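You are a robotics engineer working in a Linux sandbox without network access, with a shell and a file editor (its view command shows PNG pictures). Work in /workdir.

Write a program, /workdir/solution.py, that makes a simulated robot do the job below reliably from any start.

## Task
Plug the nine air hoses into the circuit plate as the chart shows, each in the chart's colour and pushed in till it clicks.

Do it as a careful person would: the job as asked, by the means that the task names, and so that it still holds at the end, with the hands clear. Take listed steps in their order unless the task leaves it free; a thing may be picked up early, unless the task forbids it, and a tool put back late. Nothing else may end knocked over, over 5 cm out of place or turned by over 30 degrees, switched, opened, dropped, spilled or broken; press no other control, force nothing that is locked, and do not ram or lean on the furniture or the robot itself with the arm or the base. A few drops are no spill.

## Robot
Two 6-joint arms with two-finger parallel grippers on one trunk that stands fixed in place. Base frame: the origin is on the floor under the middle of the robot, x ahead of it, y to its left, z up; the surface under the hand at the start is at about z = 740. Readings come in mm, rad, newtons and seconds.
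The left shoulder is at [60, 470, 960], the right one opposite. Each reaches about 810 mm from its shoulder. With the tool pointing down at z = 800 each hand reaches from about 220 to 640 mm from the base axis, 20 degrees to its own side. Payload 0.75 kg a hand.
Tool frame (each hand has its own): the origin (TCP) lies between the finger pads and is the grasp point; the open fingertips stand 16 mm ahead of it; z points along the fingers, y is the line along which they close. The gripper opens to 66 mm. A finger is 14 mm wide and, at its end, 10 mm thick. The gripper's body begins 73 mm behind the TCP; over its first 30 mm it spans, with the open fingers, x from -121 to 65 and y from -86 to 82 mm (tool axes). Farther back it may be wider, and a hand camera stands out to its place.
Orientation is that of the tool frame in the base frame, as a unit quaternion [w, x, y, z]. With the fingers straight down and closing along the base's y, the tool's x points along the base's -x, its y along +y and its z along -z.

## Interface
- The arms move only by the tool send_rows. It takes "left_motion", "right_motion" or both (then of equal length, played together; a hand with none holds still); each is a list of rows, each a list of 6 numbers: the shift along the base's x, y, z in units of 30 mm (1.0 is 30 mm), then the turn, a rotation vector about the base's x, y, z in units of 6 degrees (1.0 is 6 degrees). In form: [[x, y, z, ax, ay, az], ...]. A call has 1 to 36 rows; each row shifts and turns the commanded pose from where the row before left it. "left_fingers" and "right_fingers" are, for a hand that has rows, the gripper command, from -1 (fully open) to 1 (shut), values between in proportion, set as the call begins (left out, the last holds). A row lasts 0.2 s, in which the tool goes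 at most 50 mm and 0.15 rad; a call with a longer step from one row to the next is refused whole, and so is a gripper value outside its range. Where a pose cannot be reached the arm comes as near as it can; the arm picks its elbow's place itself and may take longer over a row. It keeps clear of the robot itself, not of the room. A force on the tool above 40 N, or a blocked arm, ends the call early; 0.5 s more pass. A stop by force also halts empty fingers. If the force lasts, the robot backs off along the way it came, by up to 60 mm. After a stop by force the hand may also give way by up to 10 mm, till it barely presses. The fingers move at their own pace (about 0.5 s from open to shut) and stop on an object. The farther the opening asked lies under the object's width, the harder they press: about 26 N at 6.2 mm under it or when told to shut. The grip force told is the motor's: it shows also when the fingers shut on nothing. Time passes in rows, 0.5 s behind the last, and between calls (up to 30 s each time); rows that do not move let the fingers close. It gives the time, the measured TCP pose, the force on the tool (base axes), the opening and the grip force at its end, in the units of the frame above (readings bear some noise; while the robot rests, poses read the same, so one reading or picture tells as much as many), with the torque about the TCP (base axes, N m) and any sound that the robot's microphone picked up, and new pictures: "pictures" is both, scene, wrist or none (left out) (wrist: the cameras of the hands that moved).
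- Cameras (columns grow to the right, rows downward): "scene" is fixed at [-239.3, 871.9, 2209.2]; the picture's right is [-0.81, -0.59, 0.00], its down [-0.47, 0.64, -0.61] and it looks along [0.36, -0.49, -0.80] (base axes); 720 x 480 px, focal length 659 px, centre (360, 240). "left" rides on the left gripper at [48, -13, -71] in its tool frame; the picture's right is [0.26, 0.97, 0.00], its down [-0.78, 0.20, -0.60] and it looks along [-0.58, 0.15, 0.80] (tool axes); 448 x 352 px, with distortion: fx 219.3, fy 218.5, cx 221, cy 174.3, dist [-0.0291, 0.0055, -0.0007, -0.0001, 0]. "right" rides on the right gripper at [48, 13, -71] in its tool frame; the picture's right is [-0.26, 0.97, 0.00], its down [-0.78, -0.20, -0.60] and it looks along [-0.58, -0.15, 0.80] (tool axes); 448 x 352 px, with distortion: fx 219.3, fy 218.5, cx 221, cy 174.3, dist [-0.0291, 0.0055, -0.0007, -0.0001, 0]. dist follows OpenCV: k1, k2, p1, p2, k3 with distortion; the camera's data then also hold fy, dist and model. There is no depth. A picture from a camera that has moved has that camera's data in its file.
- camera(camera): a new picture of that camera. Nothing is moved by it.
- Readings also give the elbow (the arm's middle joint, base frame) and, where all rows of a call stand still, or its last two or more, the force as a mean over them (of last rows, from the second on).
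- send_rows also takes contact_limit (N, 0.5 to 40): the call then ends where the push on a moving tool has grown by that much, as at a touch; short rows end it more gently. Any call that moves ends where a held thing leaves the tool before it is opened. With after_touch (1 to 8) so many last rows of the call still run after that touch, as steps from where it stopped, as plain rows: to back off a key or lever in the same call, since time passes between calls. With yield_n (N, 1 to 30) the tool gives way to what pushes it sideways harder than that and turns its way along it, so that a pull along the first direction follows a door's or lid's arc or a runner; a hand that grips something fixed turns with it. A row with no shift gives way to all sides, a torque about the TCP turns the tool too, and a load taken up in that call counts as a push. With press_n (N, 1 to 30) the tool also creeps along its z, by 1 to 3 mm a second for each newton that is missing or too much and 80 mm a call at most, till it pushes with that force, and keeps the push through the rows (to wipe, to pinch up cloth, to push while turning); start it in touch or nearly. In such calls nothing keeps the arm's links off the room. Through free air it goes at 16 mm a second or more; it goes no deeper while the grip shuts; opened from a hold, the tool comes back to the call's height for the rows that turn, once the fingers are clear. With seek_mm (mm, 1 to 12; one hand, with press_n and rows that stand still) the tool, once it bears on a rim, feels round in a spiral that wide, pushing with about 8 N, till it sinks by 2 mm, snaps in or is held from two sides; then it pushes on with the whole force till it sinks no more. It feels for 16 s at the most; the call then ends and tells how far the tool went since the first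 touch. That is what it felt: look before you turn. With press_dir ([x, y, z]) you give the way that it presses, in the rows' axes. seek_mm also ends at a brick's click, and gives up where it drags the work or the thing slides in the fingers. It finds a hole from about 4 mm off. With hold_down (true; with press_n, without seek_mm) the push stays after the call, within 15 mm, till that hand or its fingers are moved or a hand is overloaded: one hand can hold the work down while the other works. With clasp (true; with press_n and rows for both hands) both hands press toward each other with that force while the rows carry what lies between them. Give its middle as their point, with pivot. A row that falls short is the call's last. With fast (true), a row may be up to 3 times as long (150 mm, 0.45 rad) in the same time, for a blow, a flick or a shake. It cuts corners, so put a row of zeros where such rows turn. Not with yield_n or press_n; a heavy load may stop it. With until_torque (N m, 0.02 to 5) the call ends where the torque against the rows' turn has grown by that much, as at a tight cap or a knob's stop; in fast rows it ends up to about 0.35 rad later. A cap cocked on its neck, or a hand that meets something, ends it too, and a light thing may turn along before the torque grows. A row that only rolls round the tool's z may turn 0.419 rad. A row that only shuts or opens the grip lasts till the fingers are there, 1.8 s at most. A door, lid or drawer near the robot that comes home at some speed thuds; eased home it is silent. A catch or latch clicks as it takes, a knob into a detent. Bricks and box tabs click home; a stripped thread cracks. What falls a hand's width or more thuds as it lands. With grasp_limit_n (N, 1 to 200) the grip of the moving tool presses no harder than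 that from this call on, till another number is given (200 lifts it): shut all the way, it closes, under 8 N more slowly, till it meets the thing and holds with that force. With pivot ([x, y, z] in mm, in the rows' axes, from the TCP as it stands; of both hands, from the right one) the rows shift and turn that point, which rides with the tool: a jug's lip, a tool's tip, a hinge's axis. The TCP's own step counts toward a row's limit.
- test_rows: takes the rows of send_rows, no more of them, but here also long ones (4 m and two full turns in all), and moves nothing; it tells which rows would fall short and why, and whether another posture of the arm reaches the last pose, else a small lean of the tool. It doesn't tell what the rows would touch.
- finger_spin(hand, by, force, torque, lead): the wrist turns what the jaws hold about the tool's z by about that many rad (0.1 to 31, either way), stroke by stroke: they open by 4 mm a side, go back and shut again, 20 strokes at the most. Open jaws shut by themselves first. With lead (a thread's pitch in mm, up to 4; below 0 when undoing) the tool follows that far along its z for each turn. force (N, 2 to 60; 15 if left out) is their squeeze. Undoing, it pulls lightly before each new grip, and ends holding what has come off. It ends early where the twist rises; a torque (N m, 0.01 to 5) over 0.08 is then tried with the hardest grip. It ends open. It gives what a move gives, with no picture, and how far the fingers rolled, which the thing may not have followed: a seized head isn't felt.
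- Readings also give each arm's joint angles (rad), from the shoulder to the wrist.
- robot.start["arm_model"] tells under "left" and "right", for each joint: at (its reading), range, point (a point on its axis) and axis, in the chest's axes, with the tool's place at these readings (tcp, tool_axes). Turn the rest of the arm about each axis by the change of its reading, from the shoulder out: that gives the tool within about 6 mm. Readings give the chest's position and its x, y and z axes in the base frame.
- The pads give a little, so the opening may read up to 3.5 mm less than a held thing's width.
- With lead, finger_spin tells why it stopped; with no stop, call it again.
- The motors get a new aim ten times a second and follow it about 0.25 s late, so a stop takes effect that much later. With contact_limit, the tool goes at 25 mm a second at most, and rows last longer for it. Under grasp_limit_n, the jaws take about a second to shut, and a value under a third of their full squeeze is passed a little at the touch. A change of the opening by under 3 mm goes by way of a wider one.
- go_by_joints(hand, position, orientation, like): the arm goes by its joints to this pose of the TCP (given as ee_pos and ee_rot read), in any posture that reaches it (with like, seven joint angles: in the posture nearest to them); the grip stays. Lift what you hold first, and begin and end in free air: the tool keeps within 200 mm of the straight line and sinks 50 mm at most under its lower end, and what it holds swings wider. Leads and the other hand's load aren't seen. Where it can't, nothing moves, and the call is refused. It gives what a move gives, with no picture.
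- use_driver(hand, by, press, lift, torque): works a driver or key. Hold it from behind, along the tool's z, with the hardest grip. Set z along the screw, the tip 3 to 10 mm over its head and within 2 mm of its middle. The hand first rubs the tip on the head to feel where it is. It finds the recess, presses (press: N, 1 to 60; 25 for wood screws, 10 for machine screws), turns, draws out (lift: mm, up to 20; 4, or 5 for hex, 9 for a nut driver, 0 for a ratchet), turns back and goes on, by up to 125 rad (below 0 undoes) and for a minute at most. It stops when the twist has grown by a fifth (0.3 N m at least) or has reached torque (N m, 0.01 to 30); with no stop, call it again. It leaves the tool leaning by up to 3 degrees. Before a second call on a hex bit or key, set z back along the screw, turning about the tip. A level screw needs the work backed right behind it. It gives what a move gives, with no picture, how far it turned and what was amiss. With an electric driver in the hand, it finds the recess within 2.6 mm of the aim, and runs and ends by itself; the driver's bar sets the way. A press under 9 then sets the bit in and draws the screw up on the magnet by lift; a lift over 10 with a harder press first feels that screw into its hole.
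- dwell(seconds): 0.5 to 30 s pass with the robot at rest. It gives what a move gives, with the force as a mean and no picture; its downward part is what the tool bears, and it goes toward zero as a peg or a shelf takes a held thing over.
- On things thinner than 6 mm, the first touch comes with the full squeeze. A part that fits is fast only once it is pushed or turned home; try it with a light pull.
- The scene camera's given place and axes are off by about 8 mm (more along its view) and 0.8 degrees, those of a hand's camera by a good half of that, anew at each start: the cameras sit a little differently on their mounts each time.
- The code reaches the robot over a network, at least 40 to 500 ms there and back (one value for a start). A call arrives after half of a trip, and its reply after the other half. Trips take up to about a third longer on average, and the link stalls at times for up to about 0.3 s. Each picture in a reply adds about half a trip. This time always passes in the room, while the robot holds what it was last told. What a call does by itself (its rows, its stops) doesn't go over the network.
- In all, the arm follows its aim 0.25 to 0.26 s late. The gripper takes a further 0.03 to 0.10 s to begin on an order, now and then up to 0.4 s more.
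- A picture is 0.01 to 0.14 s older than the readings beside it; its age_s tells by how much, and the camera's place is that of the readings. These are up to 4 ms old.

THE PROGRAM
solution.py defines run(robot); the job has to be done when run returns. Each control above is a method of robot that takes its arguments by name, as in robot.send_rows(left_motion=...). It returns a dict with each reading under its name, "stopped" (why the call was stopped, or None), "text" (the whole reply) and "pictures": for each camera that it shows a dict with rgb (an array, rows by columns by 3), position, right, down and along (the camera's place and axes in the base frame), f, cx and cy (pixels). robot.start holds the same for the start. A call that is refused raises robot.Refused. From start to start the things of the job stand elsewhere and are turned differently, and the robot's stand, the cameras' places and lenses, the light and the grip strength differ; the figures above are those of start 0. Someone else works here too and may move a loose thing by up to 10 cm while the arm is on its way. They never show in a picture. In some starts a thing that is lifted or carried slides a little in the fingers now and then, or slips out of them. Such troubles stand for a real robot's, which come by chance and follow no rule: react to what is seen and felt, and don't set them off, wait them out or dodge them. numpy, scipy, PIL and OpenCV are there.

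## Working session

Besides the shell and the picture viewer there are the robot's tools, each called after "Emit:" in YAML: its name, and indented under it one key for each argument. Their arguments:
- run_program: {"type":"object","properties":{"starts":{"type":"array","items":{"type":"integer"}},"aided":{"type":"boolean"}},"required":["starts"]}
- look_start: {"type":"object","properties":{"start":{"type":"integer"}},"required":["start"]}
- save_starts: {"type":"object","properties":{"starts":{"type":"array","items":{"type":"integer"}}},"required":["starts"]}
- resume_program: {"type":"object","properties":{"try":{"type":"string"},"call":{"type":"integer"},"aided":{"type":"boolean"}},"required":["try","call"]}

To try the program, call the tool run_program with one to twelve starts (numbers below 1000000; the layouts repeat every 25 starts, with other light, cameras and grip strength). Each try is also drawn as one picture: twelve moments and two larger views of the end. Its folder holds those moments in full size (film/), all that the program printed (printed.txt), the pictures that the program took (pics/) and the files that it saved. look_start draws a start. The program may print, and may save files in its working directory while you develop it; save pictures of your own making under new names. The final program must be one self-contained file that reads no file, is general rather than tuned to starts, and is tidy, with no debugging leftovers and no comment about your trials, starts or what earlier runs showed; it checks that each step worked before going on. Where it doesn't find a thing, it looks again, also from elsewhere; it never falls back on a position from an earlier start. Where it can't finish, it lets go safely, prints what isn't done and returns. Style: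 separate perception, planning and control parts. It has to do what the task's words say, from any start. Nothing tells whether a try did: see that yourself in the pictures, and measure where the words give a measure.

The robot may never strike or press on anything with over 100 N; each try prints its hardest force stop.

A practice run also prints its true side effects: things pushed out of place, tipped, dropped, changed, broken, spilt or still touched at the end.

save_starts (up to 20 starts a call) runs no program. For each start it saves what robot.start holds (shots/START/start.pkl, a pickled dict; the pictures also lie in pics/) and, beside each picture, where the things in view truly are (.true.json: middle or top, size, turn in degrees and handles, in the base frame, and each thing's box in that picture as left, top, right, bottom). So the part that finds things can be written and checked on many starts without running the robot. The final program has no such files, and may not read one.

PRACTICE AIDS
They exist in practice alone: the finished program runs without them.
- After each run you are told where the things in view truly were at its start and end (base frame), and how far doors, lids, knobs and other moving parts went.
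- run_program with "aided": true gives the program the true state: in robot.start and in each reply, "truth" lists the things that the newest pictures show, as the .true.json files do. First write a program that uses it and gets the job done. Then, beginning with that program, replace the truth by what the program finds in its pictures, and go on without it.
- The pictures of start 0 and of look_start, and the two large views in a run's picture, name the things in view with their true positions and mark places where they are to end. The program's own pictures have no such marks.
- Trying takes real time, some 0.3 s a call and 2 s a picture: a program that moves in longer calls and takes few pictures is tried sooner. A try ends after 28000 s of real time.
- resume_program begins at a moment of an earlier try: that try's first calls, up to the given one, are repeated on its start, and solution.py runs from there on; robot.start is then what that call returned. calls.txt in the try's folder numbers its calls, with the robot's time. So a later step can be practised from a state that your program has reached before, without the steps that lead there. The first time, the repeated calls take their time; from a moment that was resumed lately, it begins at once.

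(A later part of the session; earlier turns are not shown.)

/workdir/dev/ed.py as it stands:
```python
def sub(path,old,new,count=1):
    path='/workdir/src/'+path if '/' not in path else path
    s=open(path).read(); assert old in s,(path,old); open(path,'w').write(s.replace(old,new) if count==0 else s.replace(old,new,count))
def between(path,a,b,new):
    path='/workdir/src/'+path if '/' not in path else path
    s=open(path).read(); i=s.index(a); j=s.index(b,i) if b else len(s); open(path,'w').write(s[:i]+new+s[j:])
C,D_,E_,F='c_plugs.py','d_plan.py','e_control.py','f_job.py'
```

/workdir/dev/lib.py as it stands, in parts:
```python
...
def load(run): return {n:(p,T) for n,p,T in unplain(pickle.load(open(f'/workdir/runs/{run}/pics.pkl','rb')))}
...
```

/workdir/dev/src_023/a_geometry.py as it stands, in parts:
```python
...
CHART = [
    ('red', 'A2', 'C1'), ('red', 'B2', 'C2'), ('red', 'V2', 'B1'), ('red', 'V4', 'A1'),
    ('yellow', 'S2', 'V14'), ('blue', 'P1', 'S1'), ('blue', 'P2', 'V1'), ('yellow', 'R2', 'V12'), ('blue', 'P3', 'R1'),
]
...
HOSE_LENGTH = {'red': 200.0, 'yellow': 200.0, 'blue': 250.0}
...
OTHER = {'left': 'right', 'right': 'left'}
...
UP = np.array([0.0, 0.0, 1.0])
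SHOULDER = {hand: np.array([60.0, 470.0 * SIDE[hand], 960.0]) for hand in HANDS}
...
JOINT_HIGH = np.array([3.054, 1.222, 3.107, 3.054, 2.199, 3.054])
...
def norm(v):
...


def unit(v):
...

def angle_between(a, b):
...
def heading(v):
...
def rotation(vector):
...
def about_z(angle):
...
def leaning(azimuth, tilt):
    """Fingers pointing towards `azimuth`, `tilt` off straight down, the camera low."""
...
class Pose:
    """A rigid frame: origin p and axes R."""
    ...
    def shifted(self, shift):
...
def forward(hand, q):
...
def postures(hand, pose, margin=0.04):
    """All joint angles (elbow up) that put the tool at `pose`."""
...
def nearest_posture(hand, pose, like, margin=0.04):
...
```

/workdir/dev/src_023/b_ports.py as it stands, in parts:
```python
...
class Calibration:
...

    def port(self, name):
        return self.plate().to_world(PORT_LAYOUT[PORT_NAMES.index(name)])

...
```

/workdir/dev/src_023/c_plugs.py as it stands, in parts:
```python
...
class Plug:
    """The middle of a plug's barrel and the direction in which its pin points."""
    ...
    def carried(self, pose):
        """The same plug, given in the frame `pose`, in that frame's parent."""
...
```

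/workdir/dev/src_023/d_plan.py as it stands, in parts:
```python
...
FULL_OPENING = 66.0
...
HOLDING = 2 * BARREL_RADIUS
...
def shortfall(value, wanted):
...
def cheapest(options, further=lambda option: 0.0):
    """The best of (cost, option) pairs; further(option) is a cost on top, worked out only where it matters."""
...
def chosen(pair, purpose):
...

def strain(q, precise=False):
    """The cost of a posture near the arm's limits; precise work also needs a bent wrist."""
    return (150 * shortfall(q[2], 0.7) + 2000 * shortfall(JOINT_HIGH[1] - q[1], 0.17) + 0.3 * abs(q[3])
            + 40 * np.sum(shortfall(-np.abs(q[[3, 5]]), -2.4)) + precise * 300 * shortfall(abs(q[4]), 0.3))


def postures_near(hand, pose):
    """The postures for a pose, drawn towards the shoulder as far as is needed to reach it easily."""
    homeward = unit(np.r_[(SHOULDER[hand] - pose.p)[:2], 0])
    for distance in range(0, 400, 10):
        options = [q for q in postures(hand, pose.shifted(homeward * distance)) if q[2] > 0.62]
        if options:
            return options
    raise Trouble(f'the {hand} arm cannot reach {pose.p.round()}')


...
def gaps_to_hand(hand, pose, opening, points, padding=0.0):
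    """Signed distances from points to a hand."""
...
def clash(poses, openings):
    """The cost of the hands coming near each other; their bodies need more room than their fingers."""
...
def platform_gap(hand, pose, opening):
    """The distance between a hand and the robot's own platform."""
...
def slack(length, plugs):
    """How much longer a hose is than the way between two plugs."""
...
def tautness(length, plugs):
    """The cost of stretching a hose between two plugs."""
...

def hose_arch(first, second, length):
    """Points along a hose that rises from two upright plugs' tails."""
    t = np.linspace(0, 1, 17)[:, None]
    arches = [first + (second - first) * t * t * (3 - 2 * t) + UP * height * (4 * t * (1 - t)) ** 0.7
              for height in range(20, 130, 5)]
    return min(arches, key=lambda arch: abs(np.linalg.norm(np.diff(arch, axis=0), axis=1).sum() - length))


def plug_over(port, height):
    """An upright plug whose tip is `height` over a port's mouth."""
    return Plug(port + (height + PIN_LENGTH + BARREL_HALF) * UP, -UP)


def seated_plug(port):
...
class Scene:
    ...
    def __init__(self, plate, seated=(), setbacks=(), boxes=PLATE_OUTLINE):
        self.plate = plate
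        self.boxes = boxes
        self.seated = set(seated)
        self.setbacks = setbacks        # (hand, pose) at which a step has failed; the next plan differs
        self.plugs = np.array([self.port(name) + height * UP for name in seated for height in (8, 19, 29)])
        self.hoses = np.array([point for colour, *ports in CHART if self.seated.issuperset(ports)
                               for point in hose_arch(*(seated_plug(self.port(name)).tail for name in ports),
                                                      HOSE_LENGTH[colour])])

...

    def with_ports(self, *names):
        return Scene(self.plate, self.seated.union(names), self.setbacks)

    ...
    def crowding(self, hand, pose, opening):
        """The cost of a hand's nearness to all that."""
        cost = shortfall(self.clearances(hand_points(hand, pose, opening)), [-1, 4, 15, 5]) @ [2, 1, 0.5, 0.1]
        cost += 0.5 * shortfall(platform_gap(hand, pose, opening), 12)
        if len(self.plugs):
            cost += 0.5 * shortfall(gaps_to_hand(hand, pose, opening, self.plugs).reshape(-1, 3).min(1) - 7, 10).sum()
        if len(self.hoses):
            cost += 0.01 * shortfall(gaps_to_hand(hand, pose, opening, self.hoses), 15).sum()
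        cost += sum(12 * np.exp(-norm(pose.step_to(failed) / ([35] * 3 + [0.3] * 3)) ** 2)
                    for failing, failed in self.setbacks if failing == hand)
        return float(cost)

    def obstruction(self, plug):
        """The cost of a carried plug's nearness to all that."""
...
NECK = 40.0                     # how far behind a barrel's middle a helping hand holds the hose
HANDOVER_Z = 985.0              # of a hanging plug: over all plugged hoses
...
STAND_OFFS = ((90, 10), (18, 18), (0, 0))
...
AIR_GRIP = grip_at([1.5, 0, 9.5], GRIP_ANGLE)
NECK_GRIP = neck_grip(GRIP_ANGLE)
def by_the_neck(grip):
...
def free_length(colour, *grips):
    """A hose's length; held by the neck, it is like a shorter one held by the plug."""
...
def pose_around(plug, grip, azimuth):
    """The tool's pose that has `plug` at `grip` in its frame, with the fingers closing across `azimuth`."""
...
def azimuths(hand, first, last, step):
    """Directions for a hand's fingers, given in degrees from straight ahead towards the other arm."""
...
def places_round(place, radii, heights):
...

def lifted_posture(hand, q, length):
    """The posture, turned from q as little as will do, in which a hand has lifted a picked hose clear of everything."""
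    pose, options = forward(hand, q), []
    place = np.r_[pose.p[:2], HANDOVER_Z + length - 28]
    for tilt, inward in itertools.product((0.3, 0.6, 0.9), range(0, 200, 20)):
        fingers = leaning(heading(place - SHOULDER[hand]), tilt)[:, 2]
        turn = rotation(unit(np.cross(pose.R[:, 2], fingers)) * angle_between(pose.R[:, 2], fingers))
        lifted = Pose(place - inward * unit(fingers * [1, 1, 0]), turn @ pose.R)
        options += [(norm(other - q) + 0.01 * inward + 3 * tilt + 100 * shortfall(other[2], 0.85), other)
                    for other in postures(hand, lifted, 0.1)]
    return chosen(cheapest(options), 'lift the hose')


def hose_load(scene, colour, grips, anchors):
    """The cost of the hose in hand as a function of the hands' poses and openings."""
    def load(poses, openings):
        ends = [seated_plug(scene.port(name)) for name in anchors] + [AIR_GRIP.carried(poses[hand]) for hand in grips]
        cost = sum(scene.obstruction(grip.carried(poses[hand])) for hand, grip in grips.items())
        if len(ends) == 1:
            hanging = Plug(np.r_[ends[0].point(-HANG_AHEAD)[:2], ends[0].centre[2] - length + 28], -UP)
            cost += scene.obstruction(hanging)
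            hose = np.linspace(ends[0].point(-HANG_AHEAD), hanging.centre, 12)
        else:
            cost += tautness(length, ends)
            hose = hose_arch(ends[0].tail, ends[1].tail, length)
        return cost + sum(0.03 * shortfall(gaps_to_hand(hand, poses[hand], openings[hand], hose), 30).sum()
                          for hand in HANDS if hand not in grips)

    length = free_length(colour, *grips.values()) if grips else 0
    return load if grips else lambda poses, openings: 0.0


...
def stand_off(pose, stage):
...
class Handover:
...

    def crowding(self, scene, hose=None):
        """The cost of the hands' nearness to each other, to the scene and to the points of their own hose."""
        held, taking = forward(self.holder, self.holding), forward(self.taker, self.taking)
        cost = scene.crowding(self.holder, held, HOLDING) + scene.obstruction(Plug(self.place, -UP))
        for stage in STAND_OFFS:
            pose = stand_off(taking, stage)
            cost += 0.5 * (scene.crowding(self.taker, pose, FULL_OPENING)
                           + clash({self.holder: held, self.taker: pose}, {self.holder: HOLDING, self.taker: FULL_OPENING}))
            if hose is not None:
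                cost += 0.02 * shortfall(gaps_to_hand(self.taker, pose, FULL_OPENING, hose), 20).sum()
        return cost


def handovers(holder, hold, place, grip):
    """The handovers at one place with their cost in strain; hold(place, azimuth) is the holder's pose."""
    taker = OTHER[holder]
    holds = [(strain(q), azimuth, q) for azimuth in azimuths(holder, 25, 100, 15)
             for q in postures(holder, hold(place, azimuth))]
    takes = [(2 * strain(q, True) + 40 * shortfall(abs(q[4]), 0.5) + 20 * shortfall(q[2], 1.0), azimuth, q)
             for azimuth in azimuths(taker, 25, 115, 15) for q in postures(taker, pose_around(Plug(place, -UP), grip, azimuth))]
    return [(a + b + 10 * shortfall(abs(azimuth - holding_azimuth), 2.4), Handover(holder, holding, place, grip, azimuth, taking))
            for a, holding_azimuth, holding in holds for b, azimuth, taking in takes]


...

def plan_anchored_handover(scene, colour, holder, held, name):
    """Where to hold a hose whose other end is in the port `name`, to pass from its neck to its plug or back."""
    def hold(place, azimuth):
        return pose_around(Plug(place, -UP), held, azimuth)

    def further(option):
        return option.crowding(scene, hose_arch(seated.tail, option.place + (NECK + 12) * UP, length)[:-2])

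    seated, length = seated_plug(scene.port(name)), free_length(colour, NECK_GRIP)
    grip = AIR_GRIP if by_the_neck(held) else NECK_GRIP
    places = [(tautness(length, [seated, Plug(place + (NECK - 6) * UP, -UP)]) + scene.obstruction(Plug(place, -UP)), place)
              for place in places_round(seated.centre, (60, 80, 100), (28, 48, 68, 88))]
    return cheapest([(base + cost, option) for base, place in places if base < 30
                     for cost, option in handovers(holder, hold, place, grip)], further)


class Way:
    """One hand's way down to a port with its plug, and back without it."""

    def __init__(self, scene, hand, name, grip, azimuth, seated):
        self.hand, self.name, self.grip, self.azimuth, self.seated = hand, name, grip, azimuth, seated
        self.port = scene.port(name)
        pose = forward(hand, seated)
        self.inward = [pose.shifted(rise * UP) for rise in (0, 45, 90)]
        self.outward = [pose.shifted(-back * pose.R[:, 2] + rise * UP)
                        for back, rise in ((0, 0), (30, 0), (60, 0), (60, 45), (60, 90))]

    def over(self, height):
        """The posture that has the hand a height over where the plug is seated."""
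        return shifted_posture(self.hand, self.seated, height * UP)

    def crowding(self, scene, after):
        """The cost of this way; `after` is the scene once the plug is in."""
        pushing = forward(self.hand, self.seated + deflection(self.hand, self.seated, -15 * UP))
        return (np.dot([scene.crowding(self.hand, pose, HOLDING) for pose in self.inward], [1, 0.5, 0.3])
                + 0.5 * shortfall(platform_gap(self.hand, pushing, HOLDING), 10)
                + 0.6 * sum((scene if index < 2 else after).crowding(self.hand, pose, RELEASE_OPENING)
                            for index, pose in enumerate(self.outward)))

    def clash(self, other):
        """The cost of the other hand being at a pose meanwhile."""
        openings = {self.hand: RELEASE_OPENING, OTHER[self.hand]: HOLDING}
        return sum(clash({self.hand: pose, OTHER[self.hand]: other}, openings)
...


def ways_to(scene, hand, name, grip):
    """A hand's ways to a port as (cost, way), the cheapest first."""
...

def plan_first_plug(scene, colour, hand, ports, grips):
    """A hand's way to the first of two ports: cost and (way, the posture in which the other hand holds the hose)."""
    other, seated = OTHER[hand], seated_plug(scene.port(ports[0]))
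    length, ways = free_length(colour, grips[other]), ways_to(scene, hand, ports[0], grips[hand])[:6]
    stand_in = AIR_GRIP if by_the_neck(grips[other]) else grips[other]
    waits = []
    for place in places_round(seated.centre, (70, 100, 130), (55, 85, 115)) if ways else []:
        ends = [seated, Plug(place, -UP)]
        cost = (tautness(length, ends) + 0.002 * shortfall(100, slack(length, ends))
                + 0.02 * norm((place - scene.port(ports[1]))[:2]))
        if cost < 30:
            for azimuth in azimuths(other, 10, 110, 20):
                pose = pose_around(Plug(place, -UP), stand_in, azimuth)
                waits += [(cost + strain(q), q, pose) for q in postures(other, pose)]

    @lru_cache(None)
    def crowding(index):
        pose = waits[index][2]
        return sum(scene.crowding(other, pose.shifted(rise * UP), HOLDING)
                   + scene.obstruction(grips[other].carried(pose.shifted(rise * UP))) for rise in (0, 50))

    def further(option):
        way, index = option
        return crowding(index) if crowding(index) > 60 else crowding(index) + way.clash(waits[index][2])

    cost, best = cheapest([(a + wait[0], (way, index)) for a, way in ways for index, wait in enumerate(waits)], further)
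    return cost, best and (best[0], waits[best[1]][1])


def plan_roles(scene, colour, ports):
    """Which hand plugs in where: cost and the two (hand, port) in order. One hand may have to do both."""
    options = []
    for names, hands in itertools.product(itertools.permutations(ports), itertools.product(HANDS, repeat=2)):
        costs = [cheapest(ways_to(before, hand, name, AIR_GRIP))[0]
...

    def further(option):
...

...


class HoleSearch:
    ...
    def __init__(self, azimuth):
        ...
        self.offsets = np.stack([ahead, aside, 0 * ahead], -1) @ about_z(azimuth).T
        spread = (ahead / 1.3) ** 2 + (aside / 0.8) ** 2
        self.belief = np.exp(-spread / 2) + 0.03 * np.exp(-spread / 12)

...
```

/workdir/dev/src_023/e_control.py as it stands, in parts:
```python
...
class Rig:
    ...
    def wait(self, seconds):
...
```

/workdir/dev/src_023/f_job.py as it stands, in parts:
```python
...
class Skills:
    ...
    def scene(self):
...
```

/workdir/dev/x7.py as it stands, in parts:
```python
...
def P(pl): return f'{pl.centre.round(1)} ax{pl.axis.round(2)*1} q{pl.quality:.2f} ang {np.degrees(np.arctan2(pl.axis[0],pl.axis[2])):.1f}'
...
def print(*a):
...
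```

View /workdir/v/m.png

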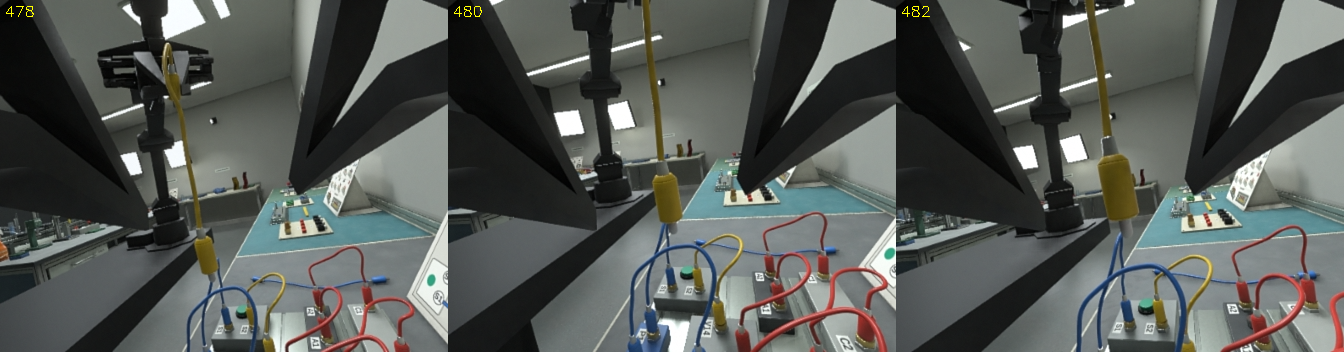

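```bash
cd /workdir; export OMP_NUM_THREADS=1 OPENBLAS_NUM_THREADS=1; python3 - <<'EOF'
exec(open('dev/ed.py').read())
between(D_,'def strain(','def postures_near','''def strain(q, precise=False):
    """The cost of a posture near the arm's limits or folded up on itself; precise work also needs a bent wrist."""
    return (150 * shortfall(q[2], 0.7) + 400 * shortfall(2.5, q[2]) + 2000 * shortfall(JOINT_HIGH[1] - q[1], 0.17)
            + 0.3 * abs(q[3]) + 40 * np.sum(shortfall(2.4, np.abs(q[[3, 5]]))) + precise * 300 * shortfall(abs(q[4]), 0.3))


''')
between(D_,'def hose_arch(','def plug_over','''def hose_room(plugs, length):
    """Points of the room that a hose takes between two upright plugs: its arch, leaning either way, and the eye in it."""
    first, second = (plug.tail for plug in plugs)
    t = np.linspace(0, 1, 13)[:, None]
    chord = first + (second - first) * t * t * (3 - 2 * t)
    rises = np.arange(20, 130, 5)[:, None, None] * (4 * t * (1 - t)) ** 0.7
    lengths = np.linalg.norm(np.diff(chord + rises * UP, axis=1), axis=2).sum(1)
    rise, aside = rises[np.argmin(np.abs(lengths - length))], 0.35 * unit(np.cross(second - first, UP))
    return np.vstack([(chord + rise * lean)[1:-1] for lean in (UP, 0.94 * UP + aside, 0.94 * UP - aside, 0.6 * UP)])


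def entanglement(hand, pose, opening, hose):
    """The cost of a hand's nearness to the points of hoses."""
    return 0.01 * shortfall(gaps_to_hand(hand, pose, opening, hose), 15).sum() if len(hose) else 0.0


''')
between(D_,'        self.hoses = np.array(','    def port(self','''        self.hoses = np.vstack([np.empty((0, 3))] + [self.hose(ports[0]) for _, *ports in CHART])

''')
sub(D_,'''    def with_ports(self''','''    def hose(self, name):
        """The room taken by the hose of a port, if both its ends are in."""
        colour, *ports = next(hose for hose in CHART if name in hose)
        if not self.seated.issuperset(ports):
            return np.empty((0, 3))
        return hose_room([seated_plug(self.port(port)) for port in ports], HOSE_LENGTH[colour])

    def with_ports(self''')
sub(D_,'''        if len(self.hoses):
            cost += 0.01 * shortfall(gaps_to_hand(hand, pose, opening, self.hoses), 15).sum()
''','''        cost += entanglement(hand, pose, opening, self.hoses)
''')
between(D_,'def lifted_posture','def hose_load','''def lifted_posture(hand, q, length):
    """The posture, turned from q as little as will do, in which a hand has lifted a picked hose clear of everything."""
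    pose, options = forward(hand, q), []
    place = np.r_[pose.p[:2], HANDOVER_Z + length - 28]
    for tilt, inward, roll in itertools.product((0.3, 0.6, 0.9), range(0, 200, 20), (-0.5, 0, 0.5)):
        fingers = leaning(heading(place - SHOULDER[hand]), tilt)[:, 2]
        turn = rotation(unit(np.cross(pose.R[:, 2], fingers)) * angle_between(pose.R[:, 2], fingers))
        lifted = Pose(place - inward * unit(fingers * [1, 1, 0]), turn @ pose.R @ about_z(roll))
        options += [(norm(other - q) + 0.01 * inward + 3 * tilt + 100 * shortfall(other[2], 0.85), other)
                    for other in postures(hand, lifted, 0.1)]
    return chosen(cheapest(options), 'lift the hose')


''')
sub(D_,'''            hose = hose_arch(ends[0].tail, ends[1].tail, length)
        return cost + sum(0.03 * shortfall(gaps_to_hand(hand, poses[hand], openings[hand], hose), 30).sum()
                          for hand in HANDS if hand not in grips)
''','''            hose = hose_room(ends, length)
        return cost + sum(3 * entanglement(hand, poses[hand], openings[hand] if hand in grips else FULL_OPENING, hose)
                          for hand in HANDS if len(ends) == 2 or hand not in grips)
''')
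between(D_,'    def crowding(self, scene, hose=None)','def handovers(','''    def crowding(self, scene, hose=()):
        """The cost of the hands' nearness to each other, to the scene and to the points of their own hose."""
        held, taking = forward(self.holder, self.holding), forward(self.taker, self.taking)
        waiting = nearest_posture(self.taker, stand_off(taking, STAND_OFFS[0]), self.taking)
        cost = (2 * scene.crowding(self.holder, held, HOLDING) + 3 * entanglement(self.holder, held, HOLDING, hose)
                + scene.obstruction(Plug(self.place, -UP)) + (100 if waiting is None else strain(waiting)))
        for stage in STAND_OFFS:
            pose = stand_off(taking, stage)
            cost += 0.5 * (scene.crowding(self.taker, pose, FULL_OPENING) + entanglement(self.taker, pose, FULL_OPENING, hose)
                           + clash({self.holder: held, self.taker: pose}, {self.holder: HOLDING, self.taker: FULL_OPENING}))
        return cost


''')
between(D_,'def plan_anchored_handover','class Way','''def plan_anchored_handover(scene, colour, holder, held, name):
    """Where to hold a hose whose other end is in the port `name`, to pass from its neck to its plug or back."""
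    def hold(place, azimuth):
        return pose_around(Plug(place, -UP), held, azimuth)

    def ends(place):
        return [seated, Plug(place + (NECK - 6) * UP, -UP)]

    seated, length = seated_plug(scene.port(name)), free_length(colour, NECK_GRIP)
    grip = AIR_GRIP if by_the_neck(held) else NECK_GRIP
    places = [(tautness(length, ends(place)) + scene.obstruction(Plug(place, -UP))
               + 0.002 * shortfall(place[2] - seated.centre[2], 110), place)
              for place in places_round(seated.centre, (50, 75, 100), range(35, 140, 20))]
    return cheapest([(base + cost, option) for base, place in places if base < 30
                     for cost, option in handovers(holder, hold, place, grip)],
                    lambda option: option.crowding(scene, hose_room(ends(option.place), length)))


''')
sub(D_,'''                + 0.5 * shortfall(platform_gap(self.hand, pushing, HOLDING), 10)
''','''                + 0.5 * shortfall(platform_gap(self.hand, pushing, HOLDING), 10)
                + 2 * entanglement(self.hand, self.inward[0], HOLDING, after.hose(self.name))
''')
between(D_,'def plan_first_plug','def plan_roles','''def plan_first_plug(scene, colour, hand, ports, grips):
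    """A hand's way to the first of two ports: cost and (way, the posture in which the other hand holds the hose)."""
    other, seated = OTHER[hand], seated_plug(scene.port(ports[0]))
    length, ways = free_length(colour, grips[other]), ways_to(scene, hand, ports[0], grips[hand])[:6]
    stand_in = AIR_GRIP if by_the_neck(grips[other]) else grips[other]
    waits = []
    for place in places_round(seated.centre, (60, 90, 120), range(55, 180, 25)) if ways else []:
        ends = [seated, Plug(place, -UP)]
        cost = (tautness(length, ends) + 0.002 * shortfall(100, slack(length, ends))
                + 0.02 * norm((place - scene.port(ports[1]))[:2]))
        if cost < 30:
            hose = hose_room(ends, length)
            for azimuth in azimuths(other, 10, 110, 20):
                pose = pose_around(Plug(place, -UP), stand_in, azimuth)
                waits += [(cost + strain(q), q, pose, hose) for q in postures(other, pose)]

    @lru_cache(None)
    def crowding(index):
        _, _, pose, hose = waits[index]
        return 3 * entanglement(other, pose, HOLDING, hose) + sum(
            weight * scene.crowding(other, pose.shifted(rise * UP), HOLDING)
            + scene.obstruction(grips[other].carried(pose.shifted(rise * UP))) for weight, rise in ((2, 0), (1, 50)))

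    def further(option):
        way, index = option
        _, _, pose, hose = waits[index]
        return crowding(index) + (crowding(index) < 100 and way.clash(pose) + 2 * entanglement(hand, way.inward[0], HOLDING, hose))

    cost, best = cheapest([(a + wait[0], (way, index)) for a, way in ways for index, wait in enumerate(waits)], further)
    return cost, best and (best[0], waits[best[1]][1])


''')
sub(D_,'''        spread = (ahead / 1.3) ** 2''','''        spread = ((ahead + 0.7) / 1.3) ** 2''')
EOF
cat > dev/t47.py <<'EOF'
exec(open('/workdir/dev/lib.py').read())
for h,q,L in pickle.load(open('dev/lifts.pkl','rb')):
    r=lifted_posture(h,q,L); P=np.array([forward(h,q+(r-q)*s).p for s in np.linspace(0,1,21)]); off=np.linalg.norm(P[:,:2]-P[0,:2],axis=1)
    if off.max()>90 or P[:,2].min()<P[0,2]-3: print(h,q,r,P[0].round(),P[off.argmax()].round(),P[-1].round())
EOF
python3 dev/t47.py | head -30; time python3 dev/t20.py 0 012374568 &  time python3 dev/t20.py 0 012374865; wait
```

```text
right [ 0.39  0.2   2.33 -1.34  0.23 -1.42] [ 0.27 -0.04  1.32 -0.    1.56 -2.33] [ 440. -363.  830.] [ 514. -417.  984.] [ 440. -363. 1157.]
right [ 0.53  0.28  2.3  -1.67  0.34 -0.98] [ 0.37  0.02  1.25 -0.    1.57 -2.25] [ 444. -321.  823.] [ 525. -378.  987.] [ 444. -321. 1157.]
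right [ 0.05  0.21  2.34 -2.    0.03 -1.05] [ 0.04 -0.01  1.29 -0.    1.57 -2.56] [ 462. -456.  828.] [ 547. -567. 1019.] [ 462. -456. 1157.]
right [ 0.32  0.21  2.34 -1.49  0.23 -1.31] [ 0.21 -0.03  1.31 -0.    1.56 -2.37] [ 449. -387.  830.] [ 523. -452.  989.] [ 449. -387. 1157.]
right [-0.15  0.39  2.01 -2.4  -0.2  -0.92] [-0.1   0.31  0.84  0.    1.68 -2.79] [ 540. -517.  828.] [ 626. -669. 1080.] [ 540. -517. 1157.]
right [ 0.27  0.3   2.24 -2.23  0.11 -0.75] [ 0.23  0.12  1.12 -0.    1.6  -2.5 ] [ 487. -369.  823.] [ 587. -474. 1041.] [ 487. -369. 1157.]
right [ 0.27  0.36  2.05  2.46 -0.22  0.84] [ 0.21  0.24  0.96 -0.    1.65  2.77] [ 515. -371.  828.] [ 587. -212. 1082.] [ 515. -371. 1157.]
right [ 0.04  0.37  2.13  1.67 -0.33  1.94] [-0.1   0.2   1.02 -0.    1.63 -2.24] [ 515. -515.  824.] [ 625. -399. 1010.] [ 515. -515. 1157.]
right [ 0.09  0.37  2.12 -1.62  0.15 -1.19] [ 0.03  0.24  0.95 -0.    1.65 -2.35] [ 527. -456.  823.] [ 596. -550.  997.] [ 527. -456. 1157.]
right [ 0.47  0.31  2.24  1.6  -0.42  2.08] [ 0.28  0.07  1.19 -0.    1.58 -2.22] [ 468. -354.  825.] [ 530. -204. 1003.] [ 468. -354. 1157.]
right [ 0.33  0.22  2.4  -1.99  0.3  -0.81] [ 0.2  -0.05  1.34 -0.    1.56 -2.4 ] [ 443. -394.  825.] [ 525. -481. 1003.] [ 443. -394. 1157.]
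right [ 0.49  0.27  2.32 -1.9   0.3  -0.89] [ 0.35  0.03  1.23 -0.    1.58 -2.38] [ 449. -327.  825.] [ 539. -398. 1000.] [ 449. -327. 1157.]
right [-0.07  0.22  2.41  2.82  0.18  0.21] [-0.04 -0.03  1.3   0.    1.56  2.55] [ 458. -486.  824.] [ 544. -345. 1070.] [ 458. -486. 1157.]
left [ 0.46  0.41  2.06 -1.44  0.33 -1.38] [ 0.33  0.21  0.82 -0.    1.82 -2.38] [510. 317. 823.] [ 582.  378. 1011.] [ 472.  330. 1207.]
358 -67
   5 l:C1  az -92 sh0.90 q4 0.97 h 99 s 99 | r:A2  az  25 sh1.03 q4 0.61 h 51 s 36 | wait [-97.  -1.  75.] az10 t6.2
   6 r:C2  az  92 sh1.01 q4 0.91 h 96 s 80 | l:B2  az -10 sh1.03 q4 0.82 h 45 s 30 | wait [-67.   1. 100.] az-10 t4.8
   4 r:B1  az 130 sh1.01 q4 1.52 h 41 s 43 | l:V2  az -10 sh1.05 q4 0.94 h 47 s 37 | wait [-56.  35. 125.] az-50 t4.7
   6 l:A1  az -25 sh0.69 q4-0.46 h 19 s 14 | r:V4  az   2 sh0.72 q4 0.85 h 12 s 13 | wait [-49. -83. 125.] az50 t17.0
   4 r:R2  az  40 sh0.39 q4-0.63 h 73 s 49 | l:V12 az -32 sh0.96 q4 0.58 h 15 s 12 | wait [-32.  58. 100.] az-70 t3.1
   5 r:V14 az   2 sh0.79 q4 0.93 h 17 s 10 | l:S2  az -55 sh0.48 q4-0.48 h 60 s 41 | wait [ -0.  67. 100.] az-90 t7.2
  44 r:P3  az  85 sh0.43 q4-0.69 h 23 s -5 | r:R1  az 123 sh0.67 q4 1.31 h 19 s 29 | wait [ 32.  58. 150.] az-110 t39.3 neck 4 [-50.  87. 108.] az115
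 140 r:V1  az -20 sh0.79 q4 1.21 h 13 s  6 | l:P2  az -85 sh0.66 q4-0.40 h 24 s-16 | wait [ 54.  36. 150.] az-110 t6.7
 131 l:P1  az -78 sh0.58 q4-0.41 h 12 s -9 | l:S1  az -85 sh0.47 q4-0.63 h 12 s 18 | wait [-59. -31. 125.] az10 t104.6 neck 11 [-50. -87. 108.] az-25
358 -67
   5 l:C1  az -92 sh0.90 q4 0.97 h 99 s 99 | r:A2  az  25 sh1.03 q4 0.61 h 51 s 36 | wait [-97.  -1.  75.] az10 t5.7
   6 r:C2  az  92 sh1.01 q4 0.91 h 96 s 80 | l:B2  az -10 sh1.03 q4 0.82 h 45 s 30 | wait [-67.   1. 100.] az-10 t4.7
   4 r:B1  az 130 sh1.01 q4 1.52 h 41 s 43 | l:V2  az -10 sh1.05 q4 0.94 h 47 s 37 | wait [-56.  35. 125.] az-50 t4.9
   6 l:A1  az -25 sh0.69 q4-0.46 h 19 s 14 | r:V4  az   2 sh0.72 q4 0.85 h 12 s 13 | wait [-49. -83. 125.] az50 t17.8
   4 r:R2  az  40 sh0.39 q4-0.63 h 73 s 49 | l:V12 az -32 sh0.96 q4 0.58 h 15 s 12 | wait [-32.  58. 100.] az-70 t3.7
   5 r:V14 az   2 sh0.79 q4 0.93 h 17 s 10 | l:S2  az -55 sh0.48 q4-0.48 h 60 s 41 | wait [ -0.  67. 100.] az-90 t7.9
  44 l:S1  az -85 sh0.47 q4-0.63 h 12 s 18 | r:P1  az  78 sh0.51 q4-0.50 h 17 s -3 | wait [  2. -96. 175.] az110 t5.2
  97 r:V1  az  32 sh0.52 q4-0.55 h 15 s  1 | r:P2  az  78 sh0.46 q4-0.58 h 24 s -7 | wait [  0.  67. 175.] az-90 t66.5 neck 8 [-25.  43. 128.] az115
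  53 r:P3  az  85 sh0.43 q4-0.69 h 23 s -5 | r:R1  az 123 sh0.67 q4 1.31 h 19 s 29 | wait [-59.  31. 125.] az-10 t90.4 neck 11 [-50.  87. 108.] az25
real	5m30.849s
user	5m28.423s
sys	0m0.120s

real	5m58.409s
user	5m55.864s
sys	0m0.124s
```

```bash
cd /workdir && wc -l src/*.py && cat src/a_geometry.py
```

```text
   236 src/a_geometry.py
   284 src/b_ports.py
   236 src/c_plugs.py
   619 src/d_plan.py
   246 src/e_control.py
   545 src/f_job.py
  2166 total
"""Plug nine air hoses into the pneumatic circuit plate.

Each hose is lifted by one plug and passed from hand to hand until both hands
hold a plug pin down. The plugs are then guided into their ports by the hand
cameras and pushed till they click. Lengths are in mm, angles in rad unless a
name says degrees, and places are in the robot's base frame.
"""
import itertools
from functools import cached_property, lru_cache

import cv2
import numpy as np
from scipy import ndimage

# =============================================================================
# The job and its parts
# =============================================================================

# The chart: colour and the two ports of every hose, in an order that leaves the hands room.
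CHART = [
    ('red', 'A2', 'C1'), ('red', 'B2', 'C2'), ('red', 'V2', 'B1'), ('red', 'V4', 'A1'),
    ('yellow', 'S2', 'V14'), ('blue', 'P1', 'S1'), ('blue', 'P2', 'V1'), ('yellow', 'R2', 'V12'), ('blue', 'P3', 'R1'),
]
# The mouths of the ports in the plate's own frame.
PORTS = {
    'V1': (0, 0), 'V14': (14, 64), 'V12': (14, -64), 'V4': (42, 24), 'V2': (42, -24),
    'P1': (-68, 42), 'P2': (-68, 0), 'P3': (-68, -42), 'S1': (-68, 133), 'S2': (-23, 133),
    'A2': (89, 175), 'A1': (89, 105), 'C1': (165, 173), 'C2': (165, 59),
    'B2': (107, 11), 'B1': (107, -59), 'R2': (38, -127), 'R1': (38, -171),
}
PORT_NAMES = list(PORTS)
PORT_LAYOUT = np.array([PORTS[name] + (0,) for name in PORT_NAMES], float)
# Boxes in the plate's frame (x from and to, y from and to, top): one over the whole plate, and one for each part.
PLATE_OUTLINE = np.array([(-100, 185, -205, 205, 2)])
PLATE_PARTS = np.array([
    (-105, 190, -205, 205, -42), (-28, 57, -85, 85, -12), (-95, -54, -64, 64, -12), (-96, -6, 112, 199, -12),
    (61, 103, 88, 192, -12), (79, 121, -76, 28, -12), (135, 181, 41, 191, -12), (9, 83, -191, -108, -12),
    (-68, -32, 158, 194, 2), (79, 99, 130, 150, 2), (97, 117, -34, -14, 2), (148, 168, -30, 41, -12),
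    (83, 145, -135, -100, -12), *((x - 8, x + 8, y - 8, y + 8, 0) for x, y in PORTS.values())])
TABLE_Z = 740.0
PORT_HEIGHT = 52.5          # of a port's mouth over the table
HOSE_LENGTH = {'red': 200.0, 'yellow': 200.0, 'blue': 250.0}
BARREL_RADIUS = 6.75
BARREL_HALF = 13.5          # half the length of a plug's coloured barrel
PIN_LENGTH = 9.0
FERRULE_LENGTH = 8.5

# =============================================================================
# Geometry and kinematics
# =============================================================================

HANDS = ('left', 'right')
OTHER = {'left': 'right', 'right': 'left'}
SIDE = {'left': 1.0, 'right': -1.0}
UP = np.array([0.0, 0.0, 1.0])
SHOULDER = {hand: np.array([60.0, 470.0 * SIDE[hand], 960.0]) for hand in HANDS}
PLATFORM_EDGE = np.array([180.0, 0.0, 830.0])      # the front upper edge of the platform that carries the arms
UPPER_ARM = np.array([59.55, 0.0, 300.0])
FOREARM = 300.0
WRIST_TO_TCP = 199.8
JOINT_LOW = np.array([-3.054, -1.815, 0.035, -3.054, -1.833, -3.054])
JOINT_HIGH = np.array([3.054, 1.222, 3.107, 3.054, 2.199, 3.054])
JOINT_STIFFNESS = 1000 * np.array([200.0, 250.0, 230.0, 120.0, 180.0, 15.0])    # N mm per rad
FINGERS_DOWN = np.diag([-1.0, 1.0, -1.0])
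FINGERTIP = 16.0            # ahead of the TCP
FINGER_HALF = 7.0           # half a fingertip's width


def norm(v):
    return float(np.linalg.norm(v))


def unit(v):
    return np.asarray(v, float) / max(norm(v), 1e-9)


def angle_between(a, b):
    return float(np.arccos(np.clip(unit(a) @ unit(b), -1, 1)))


def heading(v):
    return float(np.arctan2(v[1], v[0]))


def wrap(angle):
    return (angle + np.pi) % (2 * np.pi) - np.pi


def perpendiculars(axis):
    first = unit(np.cross(axis, np.eye(3)[np.argmin(np.abs(axis))]))
    return first, np.cross(axis, first)


def rotation(vector):
    return cv2.Rodrigues(np.array(vector, float))[0]


def rotation_vector(R):
    sine = np.array([R[2, 1] - R[1, 2], R[0, 2] - R[2, 0], R[1, 0] - R[0, 1]]) / 2
    angle = np.arctan2(norm(sine), (np.trace(R) - 1) / 2)
    return unit(sine) * angle if angle < 3.0 else cv2.Rodrigues(R)[0].ravel()


def about_y(angle):
    c, s = np.cos(angle), np.sin(angle)
    return np.array([[c, 0, s], [0, 1.0, 0], [-s, 0, c]])


def about_z(angle):
    c, s = np.cos(angle), np.sin(angle)
    return np.array([[c, -s, 0], [s, c, 0], [0, 0, 1.0]])


def from_quaternion(q):
    q = unit(q)
    return rotation(unit(q[1:]) * 2 * np.arctan2(norm(q[1:]), q[0]))


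def to_quaternion(R):
    v = rotation_vector(R)
    return [float(c) for c in np.r_[np.cos(norm(v) / 2), np.sin(norm(v) / 2) * unit(v)]]


def leaning(azimuth, tilt):
    """Fingers pointing towards `azimuth`, `tilt` off straight down, the camera low."""
    return about_z(azimuth) @ about_y(-tilt) @ FINGERS_DOWN


class Pose:
    """A rigid frame: origin p and axes R."""

    def __init__(self, p, R):
        self.p = np.array(p, float)
        self.R = np.array(R, float)

    def __matmul__(self, other):
        return Pose(self.p + self.R @ other.p, self.R @ other.R)

    def inverse(self):
        return Pose(-self.R.T @ self.p, self.R.T)

    def to_world(self, points):
        return np.asarray(points, float) @ self.R.T + self.p

    def to_local(self, points):
        return (np.asarray(points, float) - self.p) @ self.R

    def shifted(self, shift):
        return Pose(self.p + shift, self.R)

    def moved(self, step):
        """Shifted by step[:3] and turned about its origin by step[3:]."""
        return Pose(self.p + step[:3], rotation(step[3:]) @ self.R)

    def step_to(self, other):
        return np.r_[other.p - self.p, rotation_vector(other.R @ self.R.T)]


def arm_frames(hand, q):
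    """The elbow's place, the wrist's place and the tool's pose at joint angles q."""
    sign = -SIDE[hand]
    upper = about_z(sign * q[0]) @ about_y(q[1])
    elbow = SHOULDER[hand] + upper @ UPPER_ARM
    fore = upper @ about_y(q[2])
    wrist = elbow + fore[:, 2] * FOREARM
    R = fore @ about_z(sign * q[3]) @ about_y(q[4]) @ about_z(sign * q[5])
    return elbow, wrist, Pose(wrist + R[:, 2] * WRIST_TO_TCP, R)


def forward(hand, q):
    return arm_frames(hand, q)[2]


def postures(hand, pose, margin=0.04):
    """All joint angles (elbow up) that put the tool at `pose`."""
    sign = -SIDE[hand]
    wrist = pose.p - pose.R[:, 2] * WRIST_TO_TCP - SHOULDER[hand]
    upper, offset = norm(UPPER_ARM), np.arctan2(UPPER_ARM[0], UPPER_ARM[2])
    cosine = (wrist @ wrist - upper ** 2 - FOREARM ** 2) / (2 * upper * FOREARM)
    if abs(cosine) > 1:
        return []
    bend = np.arccos(cosine)
    waist = heading(wrist)
    shoulder = (np.arctan2(norm(wrist[:2]), wrist[2]) - offset
                - np.arctan2(FOREARM * np.sin(bend), upper + FOREARM * cosine))
    M = (about_z(waist) @ about_y(shoulder + bend + offset)).T @ pose.R
    found = []
    for flip in (1, -1):
        q = np.array([sign * waist, shoulder, bend + offset,
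                      sign * np.arctan2(flip * M[1, 2], flip * M[0, 2]),
                      flip * np.arccos(np.clip(M[2, 2], -1, 1)),
                      sign * np.arctan2(flip * M[2, 1], -flip * M[2, 0])])
        if np.all(q > JOINT_LOW + margin) and np.all(q < JOINT_HIGH - margin):
            found.append(q)
    return found


def nearest_posture(hand, pose, like, margin=0.04):
    return min(postures(hand, pose, margin), key=lambda q: norm(q - like), default=None)


def derivative(function, x, steps):
    """Numerical Jacobian of a vector function."""
    value = function(x)
    return np.array([(function(x + step * e) - value) / step
                     for e, step in zip(np.eye(len(x)), np.broadcast_to(steps, len(x)))]).T


def robust_fit(errors, spread, rounds=5, prior=None):
    """The step x, expected near 0 within `spread`, that makes most of errors(x) and all of prior(x) small."""
    spread = np.array(spread, float)
    x = np.zeros(len(spread))
    for _ in range(rounds):
        error, J = errors(x), derivative(errors, x, spread * 1e-4)
        weighted = J.T / (1 + (error / 2) ** 2)
        matrix, vector = weighted @ J + np.diag(spread ** -2), weighted @ error + x / spread ** 2
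        if prior:
            J = derivative(prior, x, spread * 1e-4)
            matrix, vector = matrix + J.T @ J, vector + J.T @ prior(x)
        x -= np.linalg.solve(matrix, vector)
    return x


def arm_jacobian(hand, q):
    here = forward(hand, q)
    return derivative(lambda x: here.step_to(forward(hand, x)), q, 1e-5)


def deflection(hand, q, force):
    """How far the soft joints have to be commanded beyond q for the tool to exert a force."""
    return force @ arm_jacobian(hand, q)[:3] / JOINT_STIFFNESS


def joint_angles(reply, hand):
    return np.array(reply[hand + '_joint angles'], float)[[0, 1, 3, 4, 5, 6]]
```

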